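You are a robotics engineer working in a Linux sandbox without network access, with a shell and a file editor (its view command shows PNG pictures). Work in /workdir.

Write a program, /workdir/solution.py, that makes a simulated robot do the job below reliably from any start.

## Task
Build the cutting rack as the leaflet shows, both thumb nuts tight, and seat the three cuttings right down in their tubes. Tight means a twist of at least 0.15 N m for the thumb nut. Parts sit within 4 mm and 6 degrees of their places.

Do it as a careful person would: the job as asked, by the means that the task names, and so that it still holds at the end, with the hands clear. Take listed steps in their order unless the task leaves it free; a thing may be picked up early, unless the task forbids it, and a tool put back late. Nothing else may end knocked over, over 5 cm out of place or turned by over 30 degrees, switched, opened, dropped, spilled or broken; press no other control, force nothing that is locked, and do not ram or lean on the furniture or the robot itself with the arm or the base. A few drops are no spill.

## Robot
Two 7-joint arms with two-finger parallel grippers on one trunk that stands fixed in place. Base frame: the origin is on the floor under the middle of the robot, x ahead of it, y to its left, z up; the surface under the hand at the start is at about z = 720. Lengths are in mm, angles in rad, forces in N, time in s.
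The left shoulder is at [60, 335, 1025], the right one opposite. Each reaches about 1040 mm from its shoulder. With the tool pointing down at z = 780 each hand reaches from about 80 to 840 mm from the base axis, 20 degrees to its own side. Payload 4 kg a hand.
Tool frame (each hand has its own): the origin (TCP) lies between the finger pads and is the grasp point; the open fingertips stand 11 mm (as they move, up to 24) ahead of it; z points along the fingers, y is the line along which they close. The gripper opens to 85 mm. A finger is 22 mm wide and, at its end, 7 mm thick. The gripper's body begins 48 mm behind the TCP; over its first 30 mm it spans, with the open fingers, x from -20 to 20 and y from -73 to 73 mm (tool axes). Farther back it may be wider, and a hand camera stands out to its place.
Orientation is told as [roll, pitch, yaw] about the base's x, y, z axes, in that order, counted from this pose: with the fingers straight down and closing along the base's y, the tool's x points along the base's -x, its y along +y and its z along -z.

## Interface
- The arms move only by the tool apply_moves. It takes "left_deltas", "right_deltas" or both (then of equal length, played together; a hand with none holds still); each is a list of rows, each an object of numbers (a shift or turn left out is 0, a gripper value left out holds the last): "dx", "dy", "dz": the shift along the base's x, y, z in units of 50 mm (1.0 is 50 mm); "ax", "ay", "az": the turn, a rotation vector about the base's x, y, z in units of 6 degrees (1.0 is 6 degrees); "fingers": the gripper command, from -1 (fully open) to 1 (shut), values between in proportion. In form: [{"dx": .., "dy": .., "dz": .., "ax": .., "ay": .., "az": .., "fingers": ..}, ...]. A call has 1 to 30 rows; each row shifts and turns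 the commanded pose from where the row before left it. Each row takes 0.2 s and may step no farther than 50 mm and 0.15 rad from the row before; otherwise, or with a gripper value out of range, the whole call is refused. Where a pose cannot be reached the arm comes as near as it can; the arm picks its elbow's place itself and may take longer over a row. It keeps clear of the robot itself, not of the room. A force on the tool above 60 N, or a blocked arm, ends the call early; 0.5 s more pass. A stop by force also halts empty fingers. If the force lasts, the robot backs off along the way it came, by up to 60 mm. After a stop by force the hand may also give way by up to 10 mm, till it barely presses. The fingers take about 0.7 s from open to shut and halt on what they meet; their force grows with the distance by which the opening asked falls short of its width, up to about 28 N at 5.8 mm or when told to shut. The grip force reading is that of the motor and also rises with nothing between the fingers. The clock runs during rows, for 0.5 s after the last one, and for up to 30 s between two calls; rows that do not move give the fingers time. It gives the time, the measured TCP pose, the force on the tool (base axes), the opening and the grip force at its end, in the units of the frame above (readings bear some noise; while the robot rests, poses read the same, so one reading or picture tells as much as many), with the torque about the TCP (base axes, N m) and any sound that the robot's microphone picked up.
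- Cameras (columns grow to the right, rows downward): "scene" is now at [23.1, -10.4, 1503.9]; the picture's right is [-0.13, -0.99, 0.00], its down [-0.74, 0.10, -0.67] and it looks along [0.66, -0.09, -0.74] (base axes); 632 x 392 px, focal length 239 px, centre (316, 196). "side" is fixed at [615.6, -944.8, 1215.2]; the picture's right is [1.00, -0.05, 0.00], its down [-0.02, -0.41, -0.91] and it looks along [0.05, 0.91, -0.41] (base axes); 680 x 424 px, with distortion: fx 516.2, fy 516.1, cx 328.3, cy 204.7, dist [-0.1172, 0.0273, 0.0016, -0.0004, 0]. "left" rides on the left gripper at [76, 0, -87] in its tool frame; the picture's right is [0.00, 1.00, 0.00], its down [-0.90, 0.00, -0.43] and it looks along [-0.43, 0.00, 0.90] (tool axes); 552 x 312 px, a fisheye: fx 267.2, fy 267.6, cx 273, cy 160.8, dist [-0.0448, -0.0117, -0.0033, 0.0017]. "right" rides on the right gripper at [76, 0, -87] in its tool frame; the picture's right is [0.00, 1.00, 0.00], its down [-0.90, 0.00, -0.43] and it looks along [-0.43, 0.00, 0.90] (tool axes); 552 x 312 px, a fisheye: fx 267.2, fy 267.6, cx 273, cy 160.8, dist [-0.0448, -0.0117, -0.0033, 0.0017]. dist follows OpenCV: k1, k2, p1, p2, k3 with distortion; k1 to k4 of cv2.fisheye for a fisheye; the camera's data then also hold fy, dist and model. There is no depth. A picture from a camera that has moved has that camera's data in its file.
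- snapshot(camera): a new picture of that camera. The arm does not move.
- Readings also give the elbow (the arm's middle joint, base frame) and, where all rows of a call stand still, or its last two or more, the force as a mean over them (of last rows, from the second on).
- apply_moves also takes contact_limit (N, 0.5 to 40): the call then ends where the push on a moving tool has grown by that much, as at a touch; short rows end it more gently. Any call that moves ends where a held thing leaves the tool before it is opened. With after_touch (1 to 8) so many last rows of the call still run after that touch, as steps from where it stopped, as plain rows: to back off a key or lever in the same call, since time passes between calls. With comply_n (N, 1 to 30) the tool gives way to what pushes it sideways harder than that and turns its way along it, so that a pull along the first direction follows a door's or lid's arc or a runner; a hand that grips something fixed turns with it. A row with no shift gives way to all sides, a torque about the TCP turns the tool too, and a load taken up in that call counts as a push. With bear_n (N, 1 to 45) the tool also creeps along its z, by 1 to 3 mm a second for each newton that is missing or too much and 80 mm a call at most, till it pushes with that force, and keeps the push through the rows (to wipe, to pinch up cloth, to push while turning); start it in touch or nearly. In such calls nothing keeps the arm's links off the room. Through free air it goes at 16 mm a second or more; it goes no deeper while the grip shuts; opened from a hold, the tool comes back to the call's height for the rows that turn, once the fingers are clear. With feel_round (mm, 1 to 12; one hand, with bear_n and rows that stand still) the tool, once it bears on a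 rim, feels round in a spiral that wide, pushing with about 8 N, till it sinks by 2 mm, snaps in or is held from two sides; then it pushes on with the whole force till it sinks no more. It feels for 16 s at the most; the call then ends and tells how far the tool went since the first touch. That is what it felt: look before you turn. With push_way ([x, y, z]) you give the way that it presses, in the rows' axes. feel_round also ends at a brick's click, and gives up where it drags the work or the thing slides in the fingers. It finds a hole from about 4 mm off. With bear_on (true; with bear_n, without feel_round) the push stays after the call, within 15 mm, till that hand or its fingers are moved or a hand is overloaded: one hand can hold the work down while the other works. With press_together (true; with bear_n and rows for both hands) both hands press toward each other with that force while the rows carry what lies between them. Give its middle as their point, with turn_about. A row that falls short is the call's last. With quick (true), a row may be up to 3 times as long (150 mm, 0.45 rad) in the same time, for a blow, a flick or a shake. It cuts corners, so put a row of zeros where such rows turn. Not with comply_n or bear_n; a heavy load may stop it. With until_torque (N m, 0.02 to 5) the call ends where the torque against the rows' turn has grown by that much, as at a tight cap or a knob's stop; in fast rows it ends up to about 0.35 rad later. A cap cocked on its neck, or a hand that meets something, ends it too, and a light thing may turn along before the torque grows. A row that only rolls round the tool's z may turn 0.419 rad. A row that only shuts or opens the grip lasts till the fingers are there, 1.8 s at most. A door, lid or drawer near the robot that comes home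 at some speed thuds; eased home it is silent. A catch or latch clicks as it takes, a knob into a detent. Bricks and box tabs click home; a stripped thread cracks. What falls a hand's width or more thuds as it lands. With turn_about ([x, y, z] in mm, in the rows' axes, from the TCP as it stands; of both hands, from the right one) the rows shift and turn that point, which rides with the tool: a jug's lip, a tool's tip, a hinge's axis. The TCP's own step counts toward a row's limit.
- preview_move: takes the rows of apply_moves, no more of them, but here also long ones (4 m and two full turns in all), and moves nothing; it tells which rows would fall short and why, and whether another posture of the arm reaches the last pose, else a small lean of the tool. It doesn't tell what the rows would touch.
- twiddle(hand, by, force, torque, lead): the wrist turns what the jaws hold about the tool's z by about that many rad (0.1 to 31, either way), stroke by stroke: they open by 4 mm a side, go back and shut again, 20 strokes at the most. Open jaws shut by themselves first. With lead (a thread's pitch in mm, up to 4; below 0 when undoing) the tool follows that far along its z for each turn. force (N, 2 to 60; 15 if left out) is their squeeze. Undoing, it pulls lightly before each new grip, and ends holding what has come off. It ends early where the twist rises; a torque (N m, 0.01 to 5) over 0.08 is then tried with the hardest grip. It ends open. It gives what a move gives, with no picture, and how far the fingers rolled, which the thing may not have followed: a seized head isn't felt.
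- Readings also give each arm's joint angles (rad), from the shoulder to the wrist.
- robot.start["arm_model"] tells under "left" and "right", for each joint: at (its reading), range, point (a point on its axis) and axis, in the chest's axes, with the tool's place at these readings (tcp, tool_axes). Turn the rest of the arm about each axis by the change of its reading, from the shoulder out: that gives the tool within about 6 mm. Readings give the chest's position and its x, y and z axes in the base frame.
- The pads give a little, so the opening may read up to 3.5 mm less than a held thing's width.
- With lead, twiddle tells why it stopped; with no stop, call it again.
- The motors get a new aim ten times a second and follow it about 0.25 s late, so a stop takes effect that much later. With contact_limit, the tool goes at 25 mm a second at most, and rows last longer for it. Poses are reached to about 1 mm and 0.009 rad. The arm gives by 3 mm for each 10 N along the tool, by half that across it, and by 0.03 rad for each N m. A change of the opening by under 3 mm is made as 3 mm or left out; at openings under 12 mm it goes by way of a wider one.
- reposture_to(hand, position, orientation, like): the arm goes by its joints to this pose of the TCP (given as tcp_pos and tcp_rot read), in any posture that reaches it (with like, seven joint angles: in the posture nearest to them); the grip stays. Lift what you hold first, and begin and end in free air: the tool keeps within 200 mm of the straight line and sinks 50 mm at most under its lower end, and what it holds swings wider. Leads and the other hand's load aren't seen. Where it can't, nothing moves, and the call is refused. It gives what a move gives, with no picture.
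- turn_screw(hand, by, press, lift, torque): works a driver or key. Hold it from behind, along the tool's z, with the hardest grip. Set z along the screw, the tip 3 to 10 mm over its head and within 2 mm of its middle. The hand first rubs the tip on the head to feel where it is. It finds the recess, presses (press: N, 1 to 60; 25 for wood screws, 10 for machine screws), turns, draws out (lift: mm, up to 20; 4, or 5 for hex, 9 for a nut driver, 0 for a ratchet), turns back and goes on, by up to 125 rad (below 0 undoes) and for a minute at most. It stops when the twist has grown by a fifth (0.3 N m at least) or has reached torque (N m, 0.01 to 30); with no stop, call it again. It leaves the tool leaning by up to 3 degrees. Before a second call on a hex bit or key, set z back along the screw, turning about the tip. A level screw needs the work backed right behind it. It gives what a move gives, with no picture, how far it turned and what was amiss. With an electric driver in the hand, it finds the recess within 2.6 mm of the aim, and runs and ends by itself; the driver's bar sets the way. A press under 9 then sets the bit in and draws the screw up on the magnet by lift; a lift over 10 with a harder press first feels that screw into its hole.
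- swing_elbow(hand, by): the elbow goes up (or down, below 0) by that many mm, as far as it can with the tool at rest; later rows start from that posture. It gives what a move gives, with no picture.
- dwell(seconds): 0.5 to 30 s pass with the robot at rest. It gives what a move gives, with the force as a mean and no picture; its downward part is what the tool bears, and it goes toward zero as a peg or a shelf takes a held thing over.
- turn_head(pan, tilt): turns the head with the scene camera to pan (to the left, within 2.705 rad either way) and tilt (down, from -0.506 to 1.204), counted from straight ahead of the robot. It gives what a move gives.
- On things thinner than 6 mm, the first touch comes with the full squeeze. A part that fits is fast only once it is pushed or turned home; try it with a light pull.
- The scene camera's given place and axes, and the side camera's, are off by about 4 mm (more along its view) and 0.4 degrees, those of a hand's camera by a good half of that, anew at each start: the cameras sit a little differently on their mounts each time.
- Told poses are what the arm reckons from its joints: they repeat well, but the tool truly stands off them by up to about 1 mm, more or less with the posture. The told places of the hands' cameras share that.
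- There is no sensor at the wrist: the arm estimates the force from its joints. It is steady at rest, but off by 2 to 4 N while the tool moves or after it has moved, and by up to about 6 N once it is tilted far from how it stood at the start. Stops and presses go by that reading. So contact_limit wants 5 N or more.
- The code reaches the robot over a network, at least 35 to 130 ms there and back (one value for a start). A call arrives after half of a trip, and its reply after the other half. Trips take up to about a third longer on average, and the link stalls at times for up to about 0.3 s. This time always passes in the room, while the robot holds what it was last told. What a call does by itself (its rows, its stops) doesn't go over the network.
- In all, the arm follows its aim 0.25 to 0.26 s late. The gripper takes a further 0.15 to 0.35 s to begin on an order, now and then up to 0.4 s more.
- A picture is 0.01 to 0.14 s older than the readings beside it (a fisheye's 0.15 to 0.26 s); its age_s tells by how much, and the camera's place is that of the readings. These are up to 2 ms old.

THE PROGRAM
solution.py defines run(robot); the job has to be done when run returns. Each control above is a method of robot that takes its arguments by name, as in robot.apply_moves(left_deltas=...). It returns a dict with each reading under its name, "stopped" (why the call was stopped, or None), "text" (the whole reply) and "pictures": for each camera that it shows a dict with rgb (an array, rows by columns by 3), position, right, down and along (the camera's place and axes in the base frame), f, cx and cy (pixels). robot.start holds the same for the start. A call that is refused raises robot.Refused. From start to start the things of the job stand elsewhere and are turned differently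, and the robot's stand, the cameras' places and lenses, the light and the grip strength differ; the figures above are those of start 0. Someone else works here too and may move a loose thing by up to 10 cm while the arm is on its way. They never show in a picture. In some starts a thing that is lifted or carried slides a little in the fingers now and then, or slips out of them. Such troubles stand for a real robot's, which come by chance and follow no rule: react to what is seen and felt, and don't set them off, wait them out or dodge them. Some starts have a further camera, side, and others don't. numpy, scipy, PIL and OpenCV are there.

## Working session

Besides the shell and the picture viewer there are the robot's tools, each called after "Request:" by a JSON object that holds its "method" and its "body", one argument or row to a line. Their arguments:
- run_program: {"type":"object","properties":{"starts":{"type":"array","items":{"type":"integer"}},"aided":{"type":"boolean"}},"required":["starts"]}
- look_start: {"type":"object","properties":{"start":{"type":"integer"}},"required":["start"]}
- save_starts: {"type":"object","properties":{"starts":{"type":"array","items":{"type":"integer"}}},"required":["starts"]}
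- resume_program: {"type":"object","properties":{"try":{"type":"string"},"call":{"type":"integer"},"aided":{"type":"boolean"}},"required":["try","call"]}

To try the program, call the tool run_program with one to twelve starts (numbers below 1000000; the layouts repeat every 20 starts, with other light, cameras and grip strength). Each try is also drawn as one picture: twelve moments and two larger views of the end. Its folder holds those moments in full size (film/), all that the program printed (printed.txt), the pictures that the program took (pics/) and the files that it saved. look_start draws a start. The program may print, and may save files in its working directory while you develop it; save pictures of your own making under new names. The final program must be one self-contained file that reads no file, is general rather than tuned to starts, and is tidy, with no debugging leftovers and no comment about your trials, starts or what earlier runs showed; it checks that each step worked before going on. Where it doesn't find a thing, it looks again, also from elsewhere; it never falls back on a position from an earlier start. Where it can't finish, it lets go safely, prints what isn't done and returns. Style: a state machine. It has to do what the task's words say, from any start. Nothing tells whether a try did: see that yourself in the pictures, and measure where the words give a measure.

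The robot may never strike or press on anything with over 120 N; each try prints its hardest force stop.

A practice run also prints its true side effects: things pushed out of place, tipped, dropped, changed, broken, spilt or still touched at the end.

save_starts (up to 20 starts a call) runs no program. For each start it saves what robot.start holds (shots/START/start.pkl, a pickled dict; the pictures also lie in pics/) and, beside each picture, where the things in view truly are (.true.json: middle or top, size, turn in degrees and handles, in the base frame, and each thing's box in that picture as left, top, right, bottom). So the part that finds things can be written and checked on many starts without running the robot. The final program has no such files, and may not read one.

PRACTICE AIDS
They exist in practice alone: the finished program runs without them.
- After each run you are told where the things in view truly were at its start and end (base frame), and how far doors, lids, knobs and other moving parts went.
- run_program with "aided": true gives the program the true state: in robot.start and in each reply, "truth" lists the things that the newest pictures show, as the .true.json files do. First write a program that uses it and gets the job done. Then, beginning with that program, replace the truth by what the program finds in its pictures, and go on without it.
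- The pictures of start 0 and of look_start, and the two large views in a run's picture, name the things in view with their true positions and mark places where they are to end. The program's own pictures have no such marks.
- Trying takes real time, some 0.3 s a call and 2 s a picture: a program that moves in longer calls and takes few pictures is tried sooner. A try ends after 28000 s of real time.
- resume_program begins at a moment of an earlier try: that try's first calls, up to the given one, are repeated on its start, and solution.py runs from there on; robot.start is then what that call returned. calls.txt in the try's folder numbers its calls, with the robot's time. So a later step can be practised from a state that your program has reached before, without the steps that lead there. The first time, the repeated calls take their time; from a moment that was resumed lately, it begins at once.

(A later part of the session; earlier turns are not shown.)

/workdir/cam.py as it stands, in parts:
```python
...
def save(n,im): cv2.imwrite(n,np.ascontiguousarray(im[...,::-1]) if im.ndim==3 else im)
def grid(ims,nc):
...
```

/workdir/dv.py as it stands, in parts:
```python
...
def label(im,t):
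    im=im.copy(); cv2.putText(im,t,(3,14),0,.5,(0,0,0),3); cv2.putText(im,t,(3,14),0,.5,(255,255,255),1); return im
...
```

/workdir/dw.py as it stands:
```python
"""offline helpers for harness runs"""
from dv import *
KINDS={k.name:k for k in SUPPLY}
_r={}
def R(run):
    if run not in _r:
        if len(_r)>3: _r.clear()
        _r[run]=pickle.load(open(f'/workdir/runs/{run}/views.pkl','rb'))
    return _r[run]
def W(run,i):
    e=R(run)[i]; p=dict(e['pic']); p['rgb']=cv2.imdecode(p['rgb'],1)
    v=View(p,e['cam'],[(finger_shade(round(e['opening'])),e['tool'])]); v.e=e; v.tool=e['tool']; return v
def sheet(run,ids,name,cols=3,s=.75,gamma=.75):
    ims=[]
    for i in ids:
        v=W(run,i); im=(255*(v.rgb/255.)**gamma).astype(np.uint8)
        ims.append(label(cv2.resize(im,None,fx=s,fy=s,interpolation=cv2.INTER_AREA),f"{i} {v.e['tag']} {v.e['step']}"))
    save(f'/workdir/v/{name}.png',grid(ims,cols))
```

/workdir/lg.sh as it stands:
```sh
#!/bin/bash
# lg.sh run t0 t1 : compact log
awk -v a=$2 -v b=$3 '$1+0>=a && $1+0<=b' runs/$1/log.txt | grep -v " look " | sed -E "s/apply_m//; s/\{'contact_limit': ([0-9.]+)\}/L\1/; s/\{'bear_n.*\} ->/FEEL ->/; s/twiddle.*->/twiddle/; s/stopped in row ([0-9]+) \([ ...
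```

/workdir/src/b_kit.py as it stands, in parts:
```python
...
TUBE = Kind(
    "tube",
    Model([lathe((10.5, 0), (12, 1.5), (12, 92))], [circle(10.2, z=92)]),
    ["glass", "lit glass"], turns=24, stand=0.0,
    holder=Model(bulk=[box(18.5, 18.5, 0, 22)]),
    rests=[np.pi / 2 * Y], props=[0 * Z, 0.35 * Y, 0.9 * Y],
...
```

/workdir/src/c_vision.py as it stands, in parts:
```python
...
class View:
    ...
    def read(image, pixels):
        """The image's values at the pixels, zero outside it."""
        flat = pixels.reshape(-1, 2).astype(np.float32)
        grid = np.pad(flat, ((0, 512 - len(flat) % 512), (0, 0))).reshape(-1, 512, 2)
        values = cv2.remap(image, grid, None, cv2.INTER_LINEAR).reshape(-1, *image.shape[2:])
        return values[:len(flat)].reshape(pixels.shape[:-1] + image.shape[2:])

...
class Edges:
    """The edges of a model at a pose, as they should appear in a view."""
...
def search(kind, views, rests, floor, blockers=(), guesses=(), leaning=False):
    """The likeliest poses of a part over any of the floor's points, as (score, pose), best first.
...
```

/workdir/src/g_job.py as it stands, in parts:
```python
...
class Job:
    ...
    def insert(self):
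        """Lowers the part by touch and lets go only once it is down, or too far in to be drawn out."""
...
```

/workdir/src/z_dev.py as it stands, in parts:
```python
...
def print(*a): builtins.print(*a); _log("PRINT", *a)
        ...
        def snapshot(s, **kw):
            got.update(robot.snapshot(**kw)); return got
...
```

```bash
cd /workdir && W=220 ./lg.sh 030_start26 165 240 | tail -32; python3 - <<'E'
from nutset import *
r=R('030_start26')
for i in (25,26,27,28,29,32,33,34,35):
    print(i,r[i]['tag'],round(r[i]['t']),[(t['centre'],t['yaw']) for t in r[i]['truth'] if 'nut' in t['name']])
E
```

```text
 165.7 r 1 -> [606. 158.6 759.4] f[14 7 -99] y-2.61 j[0.6 -0.5 0.6 1.1 -0.5] w24.1 F [0.8, -0.4, -0.5] 
 165.7 ALIGN right thumb nut
 170.0 r 18 -> [682.3 -167.5 877.9] f[12 8 -99] y-2.62 j[-0.1 -0.7 0.5 1.1 -0. ] w24.1 F [0.2, 0.4, -1.2] 
 170.0 fit thumb nut 0.82 [684.4 -165.9 851.3] moved [0.1 0.1 0.6] [0.2 -0.1 -0. ] tilt 0.7 TRUE [684.0, -165.0, 858.0] err [0.4 -1. 0.8] yaw -90.0 tilt 2
 170.0 fit thumb nut 0.84 [684.8 -165.6 852. ] moved [0.5 0.4 1.3] [1. -0.6 -0. ] tilt 1.3 TRUE [684.0, -165.0, 858.0] err [0.8 -0.8 1.5] yaw -90.0 tilt 2
 170.0 fit rack 0.70 [719.7 -75.5 752.1] moved [-0.3 -0.4 0.4] [0. 0.7 -0.3] tilt 0.7 
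 170.0 fit upright 0.73 [718.8 -165.2 752.1] moved [-0.2 0.3 -0. ] [-0.1 0. 0.1] tilt 0.7 TRUE [718.0, -165.0, 783.0] err [1.2 -0.2 0.6] yaw -90.0 tilt 0
 171.5 r 4 -> [718. -166. 867.8] f[12 7 -99] y-2.62 j[-0. -0.6 0.5 1.2 0. ] w24.1 F [-0.5, 1.4, -1.3] 
 171.5 INSERT right thumb nut
 173.8 r 9 L15.0 -> [717.7 -166.6 852.3] f[12 7 -99] y-2.62 j[-0. -0.6 0.5 1.2 0. ] w24.1 F [-1.7, 0.0, 5.6] 
 190.6 r 2 FEEL -> [717.4 -166.6 845.3] f[12 7 -99] y-2.62 j[-0. -0.6 0.5 1.1 0. ] w23.8 F [1.3, 0.1, 6.3] WENT: [-0.2, -0.1, -7.2]
 190.6 fit thumb nut 0.57 [715.9 -167.8 820.7] moved [-3.6 -2.6 2.1] [-0.8 -0.1 -0. ] tilt 0.6 TRUE [718.0, -165.0, 833.0] err [-2.1 -2.7 -4.8] yaw -91.0 tilt 0
 190.6 fit thumb nut 0.84 [718.4 -165.8 826.4] moved [-1.1 -0.6 7.7] [0.4 -0.7 -0. ] tilt 0.7 TRUE [718.0, -165.0, 833.0] err [0.3 -0.9 0.9] yaw -91.0 tilt 0
 192.5 r 1 -> [717.4 -166.6 845.3] f[12 7 -99] y-2.62 j[-0. -0.6 0.5 1.1 0. ] w51.5 F [0.9, 1.5, -0.8] 
 193.9 r 4 -> [709.9 -168.7 883.8] f[12 7 -99] y-2.63 j[-0. -0.6 0.5 1.2 0. ] w51.5 F [0.3, 0.5, -0.1] 
 193.9 MISS [-2. 1.2 -6. ] [0.1 0.1 -0.5]
 194.8 r 2 -> [712.3 -170.1 889.3] f[12 7 -99] y-2.62 j[-0. -0.6 0.5 1.2 0. ] w51.5 F [-0.1, 0.3, -1.3] 
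 194.8 VERIFY right thumb nut
 194.8 fit rack 0.78 [719.9 -75.5 752. ] moved [-0.2 -0.5 0.3] [-0.2 -0.2 -0. ] tilt 0.2 
 194.8 fit thumb nut 0.74 [718.2 -166. 826.5] moved [-1.2 -0.7 0.2] [0.3 0. -0. ] tilt 0.2 TRUE [718.0, -165.0, 833.0] err [0.1 -1. 1. ] yaw -91.0 tilt 0
 194.8 fit thumb nut 0.76 [718. -165.7 826.6] moved [-1.4 -0.4 0.3] [1.6 0.8 1. ] tilt 1.5 TRUE [718.0, -165.0, 833.0] err [0.1 -0.9 1.1] yaw -91.0 tilt 0
 194.8 fit thumb nut 0.75 [718.2 -165.9 826.5] moved [-0.2 -0.1 0.1] [0.1 0.1 0. ] tilt 0.8 TRUE [718.0, -165.0, 833.0] err [0.1 -0.9 1. ] yaw -91.0 tilt 0
 194.8 fit thumb nut 0.74 [717.8 -165.7 826.4] moved [-0.6 0.1 0. ] [1. 1.3 1. ] tilt 1.8 TRUE [718.0, -165.0, 833.0] err [-0. -0.9 0.9] yaw -91.0 tilt 0
 194.8 FASTEN right thumb nut
 196.2 r 1 -> [712.2 -170.1 889.3] f[12 7 -99] y-2.62 j[-0. -0.6 0.5 1.2 0. ] w39.6 F [-0.2, 0.3, -1.2] 
 198.4 r 8 -> [718.1 -165.6 893.7] f[0 0 -100] y-3.14 j[0.1 -0.5 0.4 1.5 -0.4] w39.6 F [0.2, 0.4, 0.8] 
 198.4 fit thumb nut 0.81 [718.2 -165.8 826.7] moved [0. 0.1 0.2] [-0.1 -0.2 0. ] tilt 0.7 TRUE [718.0, -165.0, 833.0] err [0.1 -0.8 1.2] yaw -91.0 tilt 0
 198.4 fit thumb nut 0.80 [718.8 -165.9 827.4] moved [0.6 -0. 0.9] [-0.8 -1.1 1.1] tilt 1.4 TRUE [718.0, -165.0, 833.0] err [0.6 -0.9 1.9] yaw -91.0 tilt 0
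 199.4 r 2 -> [718.6 -165.9 882.8] f[0 0 -100] y-3.14 j[0.1 -0.5 0.4 1.5 -0.4] w39.6 F [-0.7, 1.3, 0.1] 
 202.6 r 13 L7.0 -> [718.1 -166.6 847.8] f[0 -1 -100] y-3.14 j[0.1 -0.5 0.4 1.4 -0.4] w39.6 F [0.5, -0.5, 0.3] 
 236.5 r twiddle [719.6 -166.5 847.6] f[-1 -1 -100] y1.41 j[0.3 0.2 -0.2 1.4 -1.9] w35.6 F [1.0, 0.4, -0.2] fingers rolled: 7.994
 239.6 r 13 -> [718.4 -166.7 848.6] f[0 0 -100] y3.14 j[0.2 -0.1 0.1 1.4 -0.3] w35.6 F [0.6, 0.2, 0.3] 
25 insert 191 [([608.0, 235.0, 739.0], -90.0), ([718.0, -165.0, 833.0], -91.0)]
26 verify 195 [([608.0, 235.0, 739.0], -90.0), ([718.0, -165.0, 833.0], -91.0)]
27 fasten 198 [([608.0, 235.0, 739.0], -90.0), ([718.0, -165.0, 833.0], -91.0)]
28 fasten 575 [([608.0, 235.0, 739.0], -90.0), ([717.0, -165.0, 827.0], -133.0)]
29 approach 713 [([608.0, 235.0, 739.0], -90.0), ([718.0, -165.0, 827.0], -135.0)]
32 verify 747 [([718.0, 15.0, 833.0], -106.0), ([718.0, -165.0, 827.0], -135.0)]
33 fasten 751 [([718.0, 15.0, 833.0], -106.0), ([718.0, -165.0, 827.0], -135.0)]
34 fasten 1115 [([718.0, 15.0, 828.0], -131.0), ([717.0, -165.0, 828.0], -135.0)]
35 approach 1208 [([718.0, 15.0, 827.0], -133.0), ([718.0, -165.0, 827.0], -135.0)]
```

```bash
cd /workdir && grep -n twiddle runs/030_start26/calls.txt | head -3; cat > solution.py <<'E'
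import numpy as np
def run(robot):
    def show(tag, r):
        print(tag, round(r["time"]), r["right_tcp_pos"], round(r["right_tcp_rot"][2],2), r["stopped"], r.get("fingers rolled"), r["right_torque"], [(t["centre"][2], t["yaw"]) for t in (r.get("truth") or []) if "nut" in t["name"] and t["centre"][2] > 800])
    for k in range(8):
        r = robot.twiddle(hand="right", by=8, force=40, torque=0.24, lead=1.0)
        s = robot.snapshot(camera="right"); r["truth"] = s.get("truth")
        show(k, r)
    r = robot.apply_moves(right_deltas=[{"fingers": 1}]); print("grip", r["right_grip_force"], r["right_gripper_width"])
    for k in range(8):
        r = robot.apply_moves(right_deltas=[{"az": 0.3}, {}, {}]); s = robot.snapshot(camera="right"); r["truth"] = s.get("truth"); show("undo", r)
E
```

```text
118:118 236.5 s twiddle
120:120 274.1 s twiddle
122:122 311.0 s twiddle
```

Request:
{"method": "resume_program", "body": {
  "try": "030_start26",
  "call": 117,
  "aided": true
}}

```text
start 26: the program ran to its end; ended at 570 s after 33 calls; force stops 0; side effects: cuttings nut1 is still touched; picture: runs/031_start26/film.png
truly, at the start (base frame, mm): rack upright middle [703.0, 235.0, 777.0], turned -90.0 degrees; rack upright middle [703.0, 160.0, 777.0], turned -90.0 degrees; tube rail middle [848.0, -75.0, 749.0], turned -90.0 degrees; rooting tube middle [698.0, -290.0, 778.0], turned -90.0 degrees; rooting tube middle [698.0, -359.0, 778.0], turned -90.0 degrees; rooting tube middle [698.0, -428.0, 778.0], turned -90.0 degrees; ivy cutting middle [612.0, -363.0, 779.0], turned -90.0 degrees; nerve plant cutting middle [613.0, -432.0, 775.0], turned -90.0 degrees; peperomia cutting middle [615.0, -296.0, 780.0], turned -90.0 degrees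; thumb nut middle [608.0, 235.0, 739.0], turned -90.0 degrees; thumb nut middle [608.0, 160.0, 739.0], turned -90.0 degrees; cutting rack base middle [718.0, -75.0, 742.0], turned -90.0 degrees; cutting rack board middle [728.0, -75.0, 749.0], turned -90.0 degrees
truly, at the end (base frame, mm): rack upright middle [716.0, 15.0, 785.0], turned -90.0 degrees; rack upright middle [719.0, -165.0, 784.0], turned -90.0 degrees; tube rail middle [717.0, -76.0, 816.0], turned -88.0 degrees; rooting tube middle [698.0, -290.0, 778.0], turned -90.0 degrees; rooting tube middle [698.0, -359.0, 778.0], turned -90.0 degrees; rooting tube middle [698.0, -428.0, 778.0], turned -90.0 degrees; ivy cutting middle [612.0, -363.0, 779.0], turned -90.0 degrees; nerve plant cutting middle [613.0, -432.0, 775.0], turned -90.0 degrees; peperomia cutting middle [615.0, -295.0, 780.0], turned -90.0 degrees; thumb nut middle [608.0, 235.0, 739.0], turned -90.0 degrees; thumb nut middle [719.0, -165.0, 827.0], turned -142.0 degrees; cutting rack base middle [718.0, -74.0, 742.0], turned -90.0 degrees; cutting rack board middle [728.0, -75.0, 749.0], turned -90.0 degrees
0 238 [718.9, -167.0, 847.5] 1.42 None 7.994 [-0.36, 0.1, -0.06] [(832.0, 171.0)]
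1 282 [719.0, -165.4, 847.0] 2.85 None 7.994 [-0.04, 0.19, -0.11] [(831.0, 74.0)]
2 318 [717.9, -165.1, 846.4] 1.14 None 7.994 [-0.16, 0.11, -0.06] [(830.0, -23.0)]
3 363 [717.5, -165.4, 846.8] 2.56 None 7.994 [-0.13, -0.12, -0.1] [(828.0, -121.0)]
4 400 [717.1, -165.4, 845.3] 0.84 None 7.994 [0.0, -0.16, -0.08] [(827.0, -126.0)]
5 450 [716.4, -165.7, 845.0] 2.27 None 7.994 [0.12, -0.13, -0.01] [(827.0, -128.0)]
6 504 [716.7, -165.8, 845.2] 1.59 None 7.994 [-0.17, -0.15, 0.05] [(827.0, -144.0)]
7 559 [717.4, -166.2, 845.0] 3.02 None 7.994 [-0.01, 0.06, 0.07] [(827.0, -145.0)]
grip 20.4 23.1
undo 561 [717.5, -166.6, 845.1] 3.04 None None [-0.16, -0.08, -0.03] [(827.0, -143.0)]
undo 562 [717.6, -166.8, 845.2] 3.07 None None [-0.19, -0.07, -0.25] [(828.0, -143.0)]
undo 564 [717.7, -166.4, 845.1] 3.11 None None [-0.03, -0.09, -0.05] [(828.0, -142.0)]
undo 565 [717.8, -166.3, 845.0] 3.14 None None [-0.04, -0.13, -0.22] [(828.0, -142.0)]
undo 566 [717.5, -166.4, 845.1] -3.11 None None [0.03, 0.08, -0.05] [(828.0, -142.0)]
undo 567 [716.9, -166.6, 845.0] -3.08 None None [-0.2, 0.11, -0.1] [(828.0, -142.0)]
undo 568 [717.2, -166.4, 844.9] -3.05 None None [-0.02, 0.22, -0.1] [(828.0, -142.0)]
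undo 570 [717.2, -166.6, 844.7] -3.01 None None [-0.14, 0.33, -0.11] [(827.0, -142.0)]
```

```bash
cd /workdir && cat > /tmp/n1.py <<'E'
import sys,re; sys.path.insert(0,'/workdir')
from nutset import *
for run in ['024_start0','024_start1']+[f'025_start{k}' for k in (2,4,8,9,10)]+[f'030_start{k}' for k in (22,23,25,26,27,29,31,32)]:
    r=R(run); out=[]
    for y in (-165,15):
        seq=[]
        for e in r:
            n=[t for t in (e['truth'] or []) if 'nut' in t['name'] and t['centre'][2]>820 and abs(t['centre'][1]-y)<4 and abs(t['centre'][0]-718)<4]
            u=[t for t in (e['truth'] or []) if 'upright' in t['name'] and abs(t['centre'][1]-y)<4]
            if n and u and e['tag']!='insert': seq.append((n[0]['centre'][2],n[0]['yaw']-u[0]['yaw']))
        if seq and seq[0][0]>831: out.append(f"{seq[0][1]:.0f} -> {seq[-1][1]:.0f} (z{seq[-1][0]:.0f}) past {(seq[0][1]-seq[-1][1]+180)%360-180:.0f}")
    log=open(f'/workdir/runs/{run}/log.txt').read()
    tw=''.join('T' if 'twist at' in l else 'S'+re.search(r'about ([\d.]+)',l)[1][1:] if 'slip' in l else '.' for l in log.split('\n') if 'twiddle' in l)
    print(run,' | '.join(out),tw)
E
python3 /tmp/n1.py; grep -h "twiddle" runs/025_start5/log.txt runs/025_start9/log.txt | sed -E "s/ +/ /g; s/\{.*\} ->//; s/f\[[^]]*\] y[^ ]* j[^w]*//; s/F \[[^]]*\]//" | cut -c1-170 | head -16
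```

```text
024_start0 2 -> -26 (z827) past 28 | -16 -> -41 (z827) past 25 ....TT....TT
024_start1 2 -> -31 (z827) past 33 | 15 -> -6 (z827) past 21 ....TT....TT
025_start2 0 -> -29 (z827) past 29 | -15 -> -45 (z827) past 30 ....TT....TT
025_start4 -14 -> -51 (z827) past 37 | -15 -> -49 (z827) past 34 ....TT....TT
025_start8 2 -> -33 (z827) past 35 | 16 -> -20 (z827) past 36 ....TT....TT
025_start9 -17 -> -55 (z827) past 38 ....TT.TT.T..T.TTTTTT....
025_start10 -31 -> -61 (z827) past 30 | -15 -> -47 (z827) past 32 ....TT....TT
030_start22 -15 -> -38 (z827) past 23 | -15 -> -35 (z827) past 20 ....TT....TT
030_start23 -16 -> -36 (z827) past 20 | -16 -> -36 (z827) past 20 ....TT....TT
030_start25 -15 -> -42 (z827) past 27 | -14 -> -42 (z827) past 28 ....TT....TT
030_start26 -1 -> -43 (z827) past 42 | -17 -> -41 (z827) past 24 ........T.TT.....S.23...TT
030_start27 38 -> 10 (z827) past 28 | -15 -> -37 (z827) past 22 ....TT....TT
030_start29 -30 -> -56 (z827) past 26 | -17 -> -38 (z827) past 21 ....TT....TT
030_start31 0 -> -24 (z827) past 24 | -17 -> -46 (z827) past 29 ....TT....TT
030_start32 -1 -> -29 (z827) past 28 | -26 -> -50 (z827) past 24 ....TT....TT
 269.5 r twiddle 0  [ 717.1 -166.3 846.9] w35.1  fingers rolled: 7.994
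 313.2 r twiddle 0  [ 716.4 -165.6 845.2] w35.1  fingers rolled: 7.994
 348.5 r twiddle 0  [ 715.8 -164.4 846.6] w35.1  fingers rolled: 7.994
 392.3 r twiddle 0  [ 716.4 -166.7 846.5] w35.1  fingers rolled: 7.994
 429.9 r twiddle 0  [ 715.4 -165.4 845.5] w35.5  fingers rolled: 7.994
 489.6 r twiddle 0  [ 718. -167.2 844. ] w35.5  fingers rolled: 7.994
 547.1 r twiddle 0  [ 716.9 -164.4 847.1] w36.7  the twist at the wrist rose to the torque asked for fingers rolled: 5.114
 587.9 r twiddle 0  [ 718.3 -165.9 846.5] w35.5  fingers rolled: 7.994
 638.9 r twiddle 0  [ 717.3 -165.7 845. ] w36.7  fingers rolled: 7.994
 682.9 r twiddle 0  [ 717.1 -164.9 847.1] w35.9  it turns too hard, or the strokes slip, at about 0.29 N m fingers rolled: 3.491
 735.1 r twiddle 0  [ 716.7 -165.1 844.1] w36.3  fingers rolled: 7.994
 792.5 r twiddle 0  [ 716.8 -165.9 843.7] w35.1  fingers rolled: 7.994
 846.6 r twiddle 0  [ 716.6 -165.4 844.8] w35.5  fingers rolled: 7.994
 895.8 r twiddle 0  [ 717.3 -165. 844.7] w35.5  fingers rolled: 7.994
 924.2 r twiddle 0  [ 717.1 -165.1 844.9] w36.7  the twist at the wrist rose to the torque asked for fingers rolled: 2.094
 964.1 r twiddle 0  [ 716.5 -166.2 845. ] w35.5  fingers rolled: 7.994
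```

```bash
cd /workdir && grep -n twiddle runs/030_start23/calls.txt | head -7; cat > solution.py <<'E'
import numpy as np
def run(robot):
    def state():
        t = robot.snapshot(camera="right")["truth"]
        n = [q["yaw"] for q in t if "nut" in q["name"] and q["centre"][2] > 800]
        u = [q["yaw"] for q in t if "upright" in q["name"] and q["centre"][1] < -100]
        return f"{n[0]:.0f}/{u[0]:.0f}" if n and u else "?"
    def sweep(tag, step, count):
        out = []
        for k in range(count):
            r = robot.apply_moves(right_deltas=[{"az": step}] + [{}] * 5)
            out.append(f"{np.degrees(r['right_tcp_rot'][2]):.1f}:{r['right_torque'][2]:.2f}" + (f"[{state()}]" if k % 3 == 2 else ""))
        print(tag, " ".join(out))
    print("start", state())
    sweep("open cw", -0.25, 6); sweep("open ccw", 0.25, 6)
    r = robot.apply_moves(right_deltas=[{"fingers": 1}]); print("grip", r["right_grip_force"], r["right_gripper_width"], r["right_torque"])
    print([robot.dwell(seconds=1)["right_torque"][2] for _ in range(6)])
    sweep("tighten", -0.25, 24)
    sweep("undo", 0.25, 45)
E
```

```text
131:131 266.2 s twiddle
133:133 303.5 s twiddle
135:135 340.3 s twiddle
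137:137 377.9 s twiddle
139:139 420.3 s twiddle
141:141 434.4 s twiddle
171:171 527.4 s twiddle
```

Request:
{"method": "resume_program", "body": {
  "try": "030_start23",
  "call": 142,
  "aided": true
}}

```text
start 23: the program ran to its end; ended at 590 s after 116 calls; force stops 0; side effects: cuttings nut1 is still touched; picture: runs/032_start23/film.png
truly, at the start (base frame, mm): rack upright middle [703.0, 235.0, 777.0], turned -90.0 degrees; rack upright middle [703.0, 160.0, 777.0], turned -90.0 degrees; tube rail middle [848.0, -75.0, 749.0], turned -90.0 degrees; rooting tube middle [698.0, -290.0, 778.0], turned -90.0 degrees; rooting tube middle [698.0, -359.0, 778.0], turned -90.0 degrees; rooting tube middle [698.0, -428.0, 778.0], turned -90.0 degrees; ivy cutting middle [612.0, -363.0, 779.0], turned -90.0 degrees; nerve plant cutting middle [613.0, -432.0, 775.0], turned -90.0 degrees; peperomia cutting middle [615.0, -296.0, 780.0], turned -90.0 degrees; thumb nut middle [608.0, 235.0, 739.0], turned -90.0 degrees; thumb nut middle [608.0, 160.0, 739.0], turned -90.0 degrees; cutting rack base middle [718.0, -75.0, 742.0], turned -90.0 degrees; cutting rack board middle [728.0, -75.0, 749.0], turned -90.0 degrees
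truly, at the end (base frame, mm): rack upright middle [716.0, 15.0, 784.0], turned -90.0 degrees; rack upright middle [719.0, -165.0, 784.0], turned -90.0 degrees; tube rail middle [717.0, -76.0, 816.0], turned -88.0 degrees; rooting tube middle [698.0, -290.0, 778.0], turned -90.0 degrees; rooting tube middle [698.0, -359.0, 778.0], turned -90.0 degrees; rooting tube middle [698.0, -428.0, 778.0], turned -90.0 degrees; ivy cutting middle [612.0, -363.0, 779.0], turned -90.0 degrees; nerve plant cutting middle [613.0, -432.0, 775.0], turned -90.0 degrees; peperomia cutting middle [615.0, -296.0, 780.0], turned -90.0 degrees; thumb nut middle [608.0, 235.0, 739.0], turned -90.0 degrees; thumb nut middle [720.0, -165.0, 828.0], turned -104.0 degrees; cutting rack base middle [718.0, -75.0, 742.0], turned -90.0 degrees; cutting rack board middle [728.0, -75.0, 749.0], turned -90.0 degrees; cutting rack leaflet middle [1156.0, -132.0, 853.0], turned -90.0 degrees
start -127/-91
open cw 150.1:0.12 148.6:0.11 147.2:0.08[-127/-91] 145.5:0.08 144.0:0.05 142.6:0.02[-127/-91]
open ccw 144.0:0.03 145.5:0.02 146.8:0.07[-127/-91] 148.3:0.07 150.1:0.00 151.5:-0.09[-127/-91]
grip 25.8 23.6 [-0.3, -0.02, -0.09]
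[-0.09, -0.08, -0.09, -0.07, -0.07, -0.08]
tighten 150.2:0.11 148.9:0.16 147.2:0.16[-128/-92] 145.8:0.15 144.3:0.16 142.6:0.18[-129/-92] 141.3:0.28 139.8:0.28 138.3:0.23[-129/-92] 136.7:0.20 135.4:0.14 133.7:0.15[-129/-92] 132.0:0.13 130.8:0.14 128.9:0.15[-129/-92] 127.5:0.18 126.2:0.14 124.9:0.16[-130/-92] 123.2:0.21 121.9:0.24 120.3:0.28[-131/-92] 118.8:0.35 117.2:0.34 116.0:0.31[-132/-92]
undo 116.9:0.13 118.3:0.07 120.2:0.12[-131/-91] 121.5:0.07 122.9:0.08 124.5:0.04[-130/-91] 125.9:0.04 127.2:0.01 128.8:-0.11[-128/-90] 130.2:-0.06 131.7:-0.08 133.3:-0.03[-126/-89] 134.6:-0.18 136.4:-0.05 137.7:-0.17[-125/-89] 139.1:-0.08 140.7:-0.08 142.2:-0.06[-124/-89] 143.8:-0.02 145.3:-0.03 146.7:-0.06[-123/-89] 148.3:-0.03 149.9:0.04 151.5:0.04[-122/-89] 152.9:0.06 154.4:0.12 156.1:0.14[-122/-89] 157.6:0.24 159.0:0.17 160.4:0.15[-123/-90] 162.0:0.04 163.2:0.04 164.9:-0.01[-121/-89] 166.4:0.14 167.7:0.05 169.3:-0.03[-118/-89] 170.8:-0.10 172.3:0.11 173.7:0.09[-113/-89] 175.4:0.02 176.8:0.03 178.3:0.08[-109/-89] 179.7:0.05 -178.5:0.15 -177.1:0.15[-104/-90]
```

```bash
cd /workdir && cat > solution.py <<'E'
import numpy as np
def run(robot):
    def state():
        t = robot.snapshot(camera="right")["truth"]
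        n = [q["yaw"] for q in t if "nut" in q["name"] and q["centre"][2] > 800]
        u = [q["yaw"] for q in t if "upright" in q["name"] and q["centre"][1] < -100]
        return f"{n[0]-u[0]:.0f}" if n and u else "?"
    yaw0 = robot.start["right_tcp_rot"][2]
    def yaw(r): return np.degrees((r["right_tcp_rot"][2] - yaw0 + np.pi) % (2 * np.pi) - np.pi)
    def stroke(step, count, thr, shut=True):
        r = robot.apply_moves(right_deltas=[{"fingers": 1 if shut else 0.15}]); t0 = r["right_torque"][2]
        kw = dict(until_torque=thr) if thr else {}
        r = robot.apply_moves(right_deltas=[{"az": step}] * count, **kw); t1 = r["right_torque"][2]; y = yaw(r); st = r["stopped"]
        o = robot.apply_moves(right_deltas=[{"fingers": 0.15}]); t2 = o["right_torque"][2]
        s = state()
        n = int(abs(y) / 8) + 1
        robot.apply_moves(right_deltas=[{"az": -y / 6 / n}] * n)
        return f"{thr}:{'STOP' if st else 'ran'} {y:.0f}deg held {t1 - t2:.2f} nut {s}"
    print("start", state())
    print("free", *[stroke(-0.25, 20, thr, False) for thr in (0.1, 0.1, 0.15, 0.15, 0.2, 0.24)], sep=" | ")
    for rep in range(2):
        print("undo", *[stroke(1.0, 4, None) for _ in range(2)], sep=" | ")
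        print("tighten", *[stroke(-0.25, 24, thr) for thr in (0.15, 0.15, 0.2, 0.2, 0.25, 0.25, 0.3, 0.35, 0.4, 0.5)], sep=" | ")
    print("fast", *[stroke(-1.4, 6, None) for _ in range(5)], sep=" | ")
E
```

```text
(no output)
```

Request:
{"method": "resume_program", "body": {
  "try": "030_start23",
  "call": 142,
  "aided": true
}}

```text
start 23: the program ran to its end; ended at 704 s after 176 calls; force stops 0; side effects: none; picture: runs/033_start23/film.png
truly, at the start (base frame, mm): rack upright middle [703.0, 235.0, 777.0], turned -90.0 degrees; rack upright middle [703.0, 160.0, 777.0], turned -90.0 degrees; tube rail middle [848.0, -75.0, 749.0], turned -90.0 degrees; rooting tube middle [698.0, -290.0, 778.0], turned -90.0 degrees; rooting tube middle [698.0, -359.0, 778.0], turned -90.0 degrees; rooting tube middle [698.0, -428.0, 778.0], turned -90.0 degrees; ivy cutting middle [612.0, -363.0, 779.0], turned -90.0 degrees; nerve plant cutting middle [613.0, -432.0, 775.0], turned -90.0 degrees; peperomia cutting middle [615.0, -296.0, 780.0], turned -90.0 degrees; thumb nut middle [608.0, 235.0, 739.0], turned -90.0 degrees; thumb nut middle [608.0, 160.0, 739.0], turned -90.0 degrees; cutting rack base middle [718.0, -75.0, 742.0], turned -90.0 degrees; cutting rack board middle [728.0, -75.0, 749.0], turned -90.0 degrees
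truly, at the end (base frame, mm): rack upright middle [719.0, 15.0, 783.0], turned -91.0 degrees; rack upright middle [717.0, -165.0, 783.0], turned -92.0 degrees; tube rail middle [718.0, -75.0, 815.0], turned -90.0 degrees; rooting tube middle [698.0, -290.0, 778.0], turned -90.0 degrees; rooting tube middle [698.0, -359.0, 778.0], turned -90.0 degrees; rooting tube middle [698.0, -428.0, 778.0], turned -90.0 degrees; ivy cutting middle [612.0, -363.0, 779.0], turned -90.0 degrees; nerve plant cutting middle [613.0, -432.0, 775.0], turned -90.0 degrees; peperomia cutting middle [615.0, -296.0, 780.0], turned -90.0 degrees; thumb nut middle [608.0, 235.0, 739.0], turned -90.0 degrees; thumb nut middle [717.0, -165.0, 827.0], turned -135.0 degrees; cutting rack base middle [718.0, -75.0, 742.0], turned -90.0 degrees; cutting rack board middle [728.0, -75.0, 749.0], turned -90.0 degrees; cutting rack leaflet middle [1156.0, -132.0, 853.0], turned -90.0 degrees
start -36
free | 0.1:ran -30deg held 0.00 nut -36 | 0.1:ran -30deg held 0.00 nut -36 | 0.15:STOP -27deg held 0.00 nut -36 | 0.15:ran -30deg held 0.00 nut -36 | 0.2:ran -30deg held -0.02 nut -36 | 0.24:ran -30deg held 0.03 nut -36
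undo | None:ran 24deg held -0.12 nut -23 | None:ran 24deg held 0.01 nut 1
tighten | 0.15:ran -36deg held 0.04 nut -26 | 0.15:STOP -12deg held -0.02 nut -26 | 0.2:STOP -21deg held 0.08 nut -30 | 0.2:STOP -20deg held 0.01 nut -31 | 0.25:STOP -21deg held 0.01 nut -31 | 0.25:STOP -24deg held 0.03 nut -32 | 0.3:STOP -28deg held 0.04 nut -35 | 0.35:STOP -28deg held 0.05 nut -36 | 0.4:ran -35deg held 0.18 nut -37 | 0.5:ran -36deg held 0.19 nut -38
undo | None:ran 23deg held -0.10 nut -37 | None:ran 24deg held -0.06 nut -37
tighten | 0.15:STOP -1deg held 0.00 nut -37 | 0.15:STOP -1deg held -0.02 nut -37 | 0.2:STOP -2deg held 0.00 nut -38 | 0.2:STOP -1deg held -0.05 nut -38 | 0.25:STOP -25deg held -0.01 nut -38 | 0.25:ran -35deg held 0.18 nut -39 | 0.3:STOP -5deg held 0.04 nut -39 | 0.35:ran -35deg held 0.23 nut -40 | 0.4:ran -36deg held 0.20 nut -41 | 0.5:ran -36deg held 0.23 nut -42
fast | None:ran -51deg held 0.09 nut -42 | None:ran -50deg held 0.14 nut -43 | None:ran -50deg held 0.07 nut -43 | None:ran -51deg held 0.07 nut -43 | None:ran -50deg held 0.16 nut -43
```

```bash
cd /workdir && sed -n 124,130p runs/030_start26/calls.txt; cat > solution.py <<'E'
import numpy as np
def run(robot):
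    def state():
        t = robot.snapshot(camera="right")["truth"]
        n = [q["yaw"] for q in t if "nut" in q["name"] and q["centre"][2] > 800]
        u = [q["yaw"] for q in t if "upright" in q["name"] and q["centre"][1] < -100]
        return f"{n[0]-u[0]:.0f}" if n and u else "?"
    yaw0 = robot.start["right_tcp_rot"][2]
    def yaw(r): return np.degrees((r["right_tcp_rot"][2] - yaw0 + np.pi) % (2 * np.pi) - np.pi)
    def stroke(deg, count):
        r = robot.apply_moves(right_deltas=[{"fingers": 1}]); g = r["right_grip_force"]
        r = robot.apply_moves(right_deltas=[{"az": deg / 6 / count}] * count); t1 = r["right_torque"][2]; y = yaw(r); w = r["right_gripper_width"]
        o = robot.apply_moves(right_deltas=[{"fingers": 0.15}]); t2 = o["right_torque"][2]
        s = state()
        n = int(abs(y) / 8) + 1
        robot.apply_moves(right_deltas=[{"az": -y / 6 / n}] * n)
        return f"{y:.0f}: {t1 - t2:.2f} w{w} n{s}"
    print("start", state())
    print("slow", *[stroke(-d, 24) for d in range(12, 60, 4)], sep=" | ")
    print("mid", *[stroke(-d, 8) for d in range(12, 60, 4)], sep=" | ")
    print("undo", *[stroke(d, 8) for d in (20, 30, 40)], sep=" | ")
E
```

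```text
124 348.0 s twiddle
125 351.1 s apply_moves
126 387.7 s twiddle
127 390.9 s apply_moves
128 431.4 s twiddle
129 434.5 s apply_moves
130 474.1 s twiddle
```

Request:
{"method": "resume_program", "body": {
  "try": "030_start26",
  "call": 127,
  "aided": true
}}

```text
start 26: the program ran to its end; ended at 597 s after 136 calls; force stops 0; side effects: none; picture: runs/034_start26/film.png
truly, at the start (base frame, mm): rack upright middle [703.0, 235.0, 777.0], turned -90.0 degrees; rack upright middle [703.0, 160.0, 777.0], turned -90.0 degrees; tube rail middle [848.0, -75.0, 749.0], turned -90.0 degrees; rooting tube middle [698.0, -290.0, 778.0], turned -90.0 degrees; rooting tube middle [698.0, -359.0, 778.0], turned -90.0 degrees; rooting tube middle [698.0, -428.0, 778.0], turned -90.0 degrees; ivy cutting middle [612.0, -363.0, 779.0], turned -90.0 degrees; nerve plant cutting middle [613.0, -432.0, 775.0], turned -90.0 degrees; peperomia cutting middle [615.0, -296.0, 780.0], turned -90.0 degrees; thumb nut middle [608.0, 235.0, 739.0], turned -90.0 degrees; thumb nut middle [608.0, 160.0, 739.0], turned -90.0 degrees; cutting rack base middle [718.0, -75.0, 742.0], turned -90.0 degrees; cutting rack board middle [728.0, -75.0, 749.0], turned -90.0 degrees
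truly, at the end (base frame, mm): rack upright middle [717.0, 15.0, 783.0], turned -90.0 degrees; rack upright middle [719.0, -165.0, 783.0], turned -91.0 degrees; tube rail middle [718.0, -75.0, 815.0], turned -89.0 degrees; rooting tube middle [698.0, -290.0, 778.0], turned -90.0 degrees; rooting tube middle [698.0, -359.0, 778.0], turned -90.0 degrees; rooting tube middle [698.0, -428.0, 778.0], turned -90.0 degrees; ivy cutting middle [612.0, -363.0, 779.0], turned -90.0 degrees; nerve plant cutting middle [613.0, -432.0, 775.0], turned -90.0 degrees; peperomia cutting middle [615.0, -296.0, 780.0], turned -90.0 degrees; thumb nut middle [608.0, 235.0, 739.0], turned -90.0 degrees; thumb nut middle [719.0, -165.0, 827.0], turned -131.0 degrees; cutting rack base middle [718.0, -75.0, 742.0], turned -90.0 degrees; cutting rack board middle [728.0, -75.0, 749.0], turned -90.0 degrees
start -34
slow | -12: 0.06 w24.1 n-34 | -16: 0.04 w23.8 n-34 | -20: 0.14 w23.1 n-35 | -24: 0.05 w23.1 n-35 | -28: 0.08 w23.8 n-36 | -32: 0.09 w23.8 n-36 | -36: 0.12 w24.1 n-37 | -40: 0.10 w24.1 n-38 | -44: -0.02 w24.1 n-38 | -48: 0.03 w23.8 n-39 | -52: 0.00 w23.8 n-39 | -56: 0.07 w23.1 n-39
mid | -12: 0.14 w24.1 n-40 | -16: 0.07 w24.1 n-40 | -20: 0.03 w23.8 n-40 | -24: 0.02 w23.1 n-40 | -28: 0.12 w23.1 n-40 | -32: 0.17 w23.8 n-40 | -36: 0.15 w23.8 n-41 | -40: 0.13 w24.1 n-41 | -44: 0.11 w24.1 n-41 | -48: 0.03 w24.1 n-41 | -52: 0.02 w23.8 n-41 | -56: 0.08 w23.1 n-41
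undo | 20: 0.02 w24.1 n-41 | 30: 0.00 w23.8 n-41 | 40: -0.16 w23.8 n-40
```

```bash
cd /workdir; W=210 ./lg.sh 030_start26 1425.4 1492 | grep -v "fit rack"
```

```text
1444.3 r 1 -> [669.5 -200.2 844. ] f[57 0 -82] y3.14 j[0.5 0.3 -0.2 0.1 -0.1] w51.5 F [-1.2, 2.8, 0.0] 
1446.3 r 7 -> [666.5 -294.7 870.6] f[53 5 -84] y-3.05 j[0. -0. -0.1 0.1 0.1] w51.5 F [-0.6, 2.7, 0.6] 
1446.3 fit tube 0.77 [704. -290.5 732.9] moved [0.1 0.4 0.9] [0. 0. 0.] tilt 3.6 TRUE [698.0, -290.0, 778.0] err [3.1 -0.7 0.8] yaw -90.0 tilt 0
1446.3 fit tube 0.75 [697.4 -289.2 733.6] moved [-6.5 1.8 1.5] [0.9 4.1 -0.8] tilt 1.1 TRUE [698.0, -290.0, 778.0] err [-0.2 0. 1.6] yaw -90.0 tilt 0
1446.3 PICK left tube
1447.4 r 2 -> [671.7 -292.9 861.4] f[53 5 -84] y-3.04 j[0. -0. -0.1 0.1 0.1] w51.5 F [-0.7, 1.7, 0.0] 
1450.5 r 13 L7.0 -> [689.4 -291.5 833.4] f[53 5 -85] y-3.04 j[0. -0. -0.1 0.1 0.1] w51.5 F [-1.0, 2.2, -0.2] 
1452.4 r 1 -> [689.3 -291.5 833.5] f[53 6 -85] y-3.04 j[0. -0. -0.1 0.1 0.1] w24.1 F [-0.9, 2.3, 0.0] 
1452.4 ALIGN left tube
1456.2 r 16 -> [713.1 -32.5 942.4] f[42 23 -88] y-2.62 j[0.4 -0.1 0. 0.7 0.1] w23.1 F [-0.2, 1.7, -0.2] 
1456.2 fit tube 0.88 [721.9 -28.4 838.6] moved [1.5 0.8 -2.9] [-0.2 0.5 0. ] tilt 0.5 TRUE [718.0, -29.0, 883.0] err [3.9 1.1 1.6] yaw -76.0 tilt 5
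1456.2 fit tube 0.78 [728. -26.7 839. ] moved [7.6 2.5 -2.5] [0.8 -3.4 -0.1] tilt 3.8 TRUE [718.0, -29.0, 883.0] err [7. 1.9 1.9] yaw -76.0 tilt 5
1457.6 r 3 -> [710. -35.1 935.9] f[42 24 -88] y-2.62 j[0.3 -0.1 0. 0.6 0.1] w23.1 F [0.4, 0.6, 0.5] 
1457.6 INSERT left tube
1460.9 r 30 L18.0 -> [716.3 -32.1 921.8] f[45 26 -86] y-2.62 j[0.3 -0.1 0. 0.5 0.1] w23.1 F [-1.4, 1.1, -0.2] STOP13: the force on the tool changed by as much as was asked; the commanded pose now lies on the ro
1478.3 r 2 FEEL -> [717.6 -30. 917.7] f[46 27 -85] y-2.60 j[0.3 -0.1 0. 0.5 0.1] w23.1 F [0.3, 1.7, 6.8] WENT: [0.7, 1.4, -3.1]
1478.3 fit tube 0.84 [732.2 -21.9 816.9] moved [1.2 0.9 2.3] [0.1 0. -0. ] tilt 2.8 TRUE [720.0, -28.0, 864.0] err [10.1 5.2 -1.2] yaw -73.0 tilt 12
1478.3 fit tube 0.74 [739.5 -17.2 818.6] moved [8.6 5.6 4.1] [3.1 -4.6 0. ] tilt 8.3 TRUE [720.0, -28.0, 864.0] err [13.8 7.5 0.1] yaw -73.0 tilt 12
1479.8 r 3 -> [714.3 -29.8 927.5] f[45 26 -86] y-2.61 j[0.3 -0.1 0. 0.6 0.1] w23.1 F [-0.2, 2.9, 0.2] 
1479.8 MISS [-3.3 0.2 -8.6] [-0.3 0.7 -0.9]
1480.7 r 2 -> [718.9 -30.2 937.1] f[45 27 -85] y-2.59 j[0.3 -0.1 0. 0.6 0.1] w23.1 F [-1.1, 1.9, -1.1] 
1480.7 PRINT left tube: the part does not go in
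1480.7 PUT_BACK left tube
1480.7 LAY_DOWN left tube
1483.8 r 12 -> [554.8 67.5 858.3] f[40 24 -88] y-2.62 j[0.8 0.1 0.1 0.3 -0.2] w23.1 F [-0.4, 1.7, -0.1] 
1486.8 r 12 L7.0 -> [555.9 67.3 824.7] f[40 24 -88] y-2.62 j[0.8 0.1 0.1 0.2 -0.2] w23.1 F [-2.0, 2.0, -0.2] 
1488.1 r 1 -> [556.4 67.6 825.3] f[40 24 -88] y-2.63 j[0.8 0.1 0.1 0.2 -0.3] w51.5 F [-1.1, 1.2, 0.3] 
1489.7 r 5 -> [538. 57.3 865.1] f[40 24 -88] y-2.63 j[0.8 0.1 0.1 0.3 -0.3] w51.5 F [-0.5, 0.9, 0.2] 
1489.7 PLAN_MOVE left tube
1489.7 NOREACH l [559.5 77. 824. ] [713.6 -25.2 847.7] left hand would fall short: row 6, 7 (row 6: the arm would meet the other arm; short by 86.0 mm and 0.0 rad; another posture of the arm reaches the last po
1489.7 plan right 0.05 [559.5 69.4 824. ] [39. 24. -89.] [713.6 -32.8 847.7] [42. 24. -88.] w 24 goal [720.2 -29.1 746.7] ruled out [0, 1]
1489.7 APPROACH left tube
1491.4 r 4 -> [541.9 57.9 863.9] f[39 24 -89] y-2.62 j[0.8 0.1 0.1 0.3 -0.2] w51.5 F [-0.1, 1.0, -0.4] 
1491.4 fit tube 0.24 [558.2 78.4 722.2] moved [-5. 5.1 -0.7] [-0.2 -0.2 0.3] tilt 1.4 TRUE [582.0, 97.0, 744.0] err [-22.7 -18.4 24.2] yaw -70.0 tilt 90
1491.4 fit tube 0.25 [558.4 79.3 719.5] moved [-4.8 5.9 -3.4] [0.6 -0.4 0.7] tilt 1.3 TRUE [582.0, 97.0, 744.0] err [-22.6 -18.2 21.5] yaw -70.0 tilt 90
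1491.4 PRINT left tube: the part is not where it was seen
1491.4 SEEK left tube
```

```bash
cd /workdir && W=210 ./lg.sh 030_start26 1551.3 1590 | grep -E "fit|PRINT|plan"; python3 - <<'E'
from nutset import *
ims=[]
for i in (56,57,58,65,66,67):
    v=W('030_start26',i); e=v.e
    im=(255*(v.rgb/255.)**1.0).astype(np.uint8).copy()
    for n,g,p,s,_ in e['fits']:
        if n=='tube':
            for x,y in Edges(TUBE.model,p,v).pixels[::3]: im[int(round(y)),int(round(x))]=(255,0,0)
    ims.append(label(cv2.resize(im[20:300,136:416],None,fx=1.4,fy=1.4),f"{i} {e['tag']}"))
save('/workdir/v/t26.png',grid(ims,3))
E
```

```text
1573.8 fit tube 0.39 [537.5 78.9 746.5] moved [-3.4 0.3 1. ] [0.1 -0.3 -0.4] tilt 93.4 TRUE [582.0, 97.0, 744.0] err [-2. -0.6 -0.2] yaw -70.0 tilt 90
1573.8 fit tube 0.42 [541.3 75.5 743.6] moved [0.4 -3.1 -1.8] [2.6 -2.8 2.7] tilt 90.1 TRUE [582.0, 97.0, 744.0] err [0.8 -1.7 -0.5] yaw -70.0 tilt 90
1573.8 PRINT left tube: the part lies a little differently
1573.8 plan right 0.21 [598.9 104.1 759.3] [28. 12. -95.] [640.5 -41. 760.6] [36. -0. -93.] w 24 goal [667. -41. 743.9] ruled out [0, 1]
1589.6 fit tube 0.41 [624.5 114.2 741.3] moved [2.1 0.3 0.2] [0. -0.1 1.1] tilt 86.7 TRUE [582.0, 97.0, 744.0] err [0.4 -1.1 -0. ] yaw -70.0 tilt 90
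1589.6 fit tube 0.64 [624.3 112.1 725. ] moved [1.9 -1.7 -16. ] [-9.7 4.5 0.8] tilt 78.8 TRUE [582.0, 97.0, 744.0] err [0.6 -1.9 -10. ] yaw -70.0 tilt 90
1589.6 PRINT left tube: the part lies a little differently
1589.6 PRINT left tube: there is no room to take hold of the part
```

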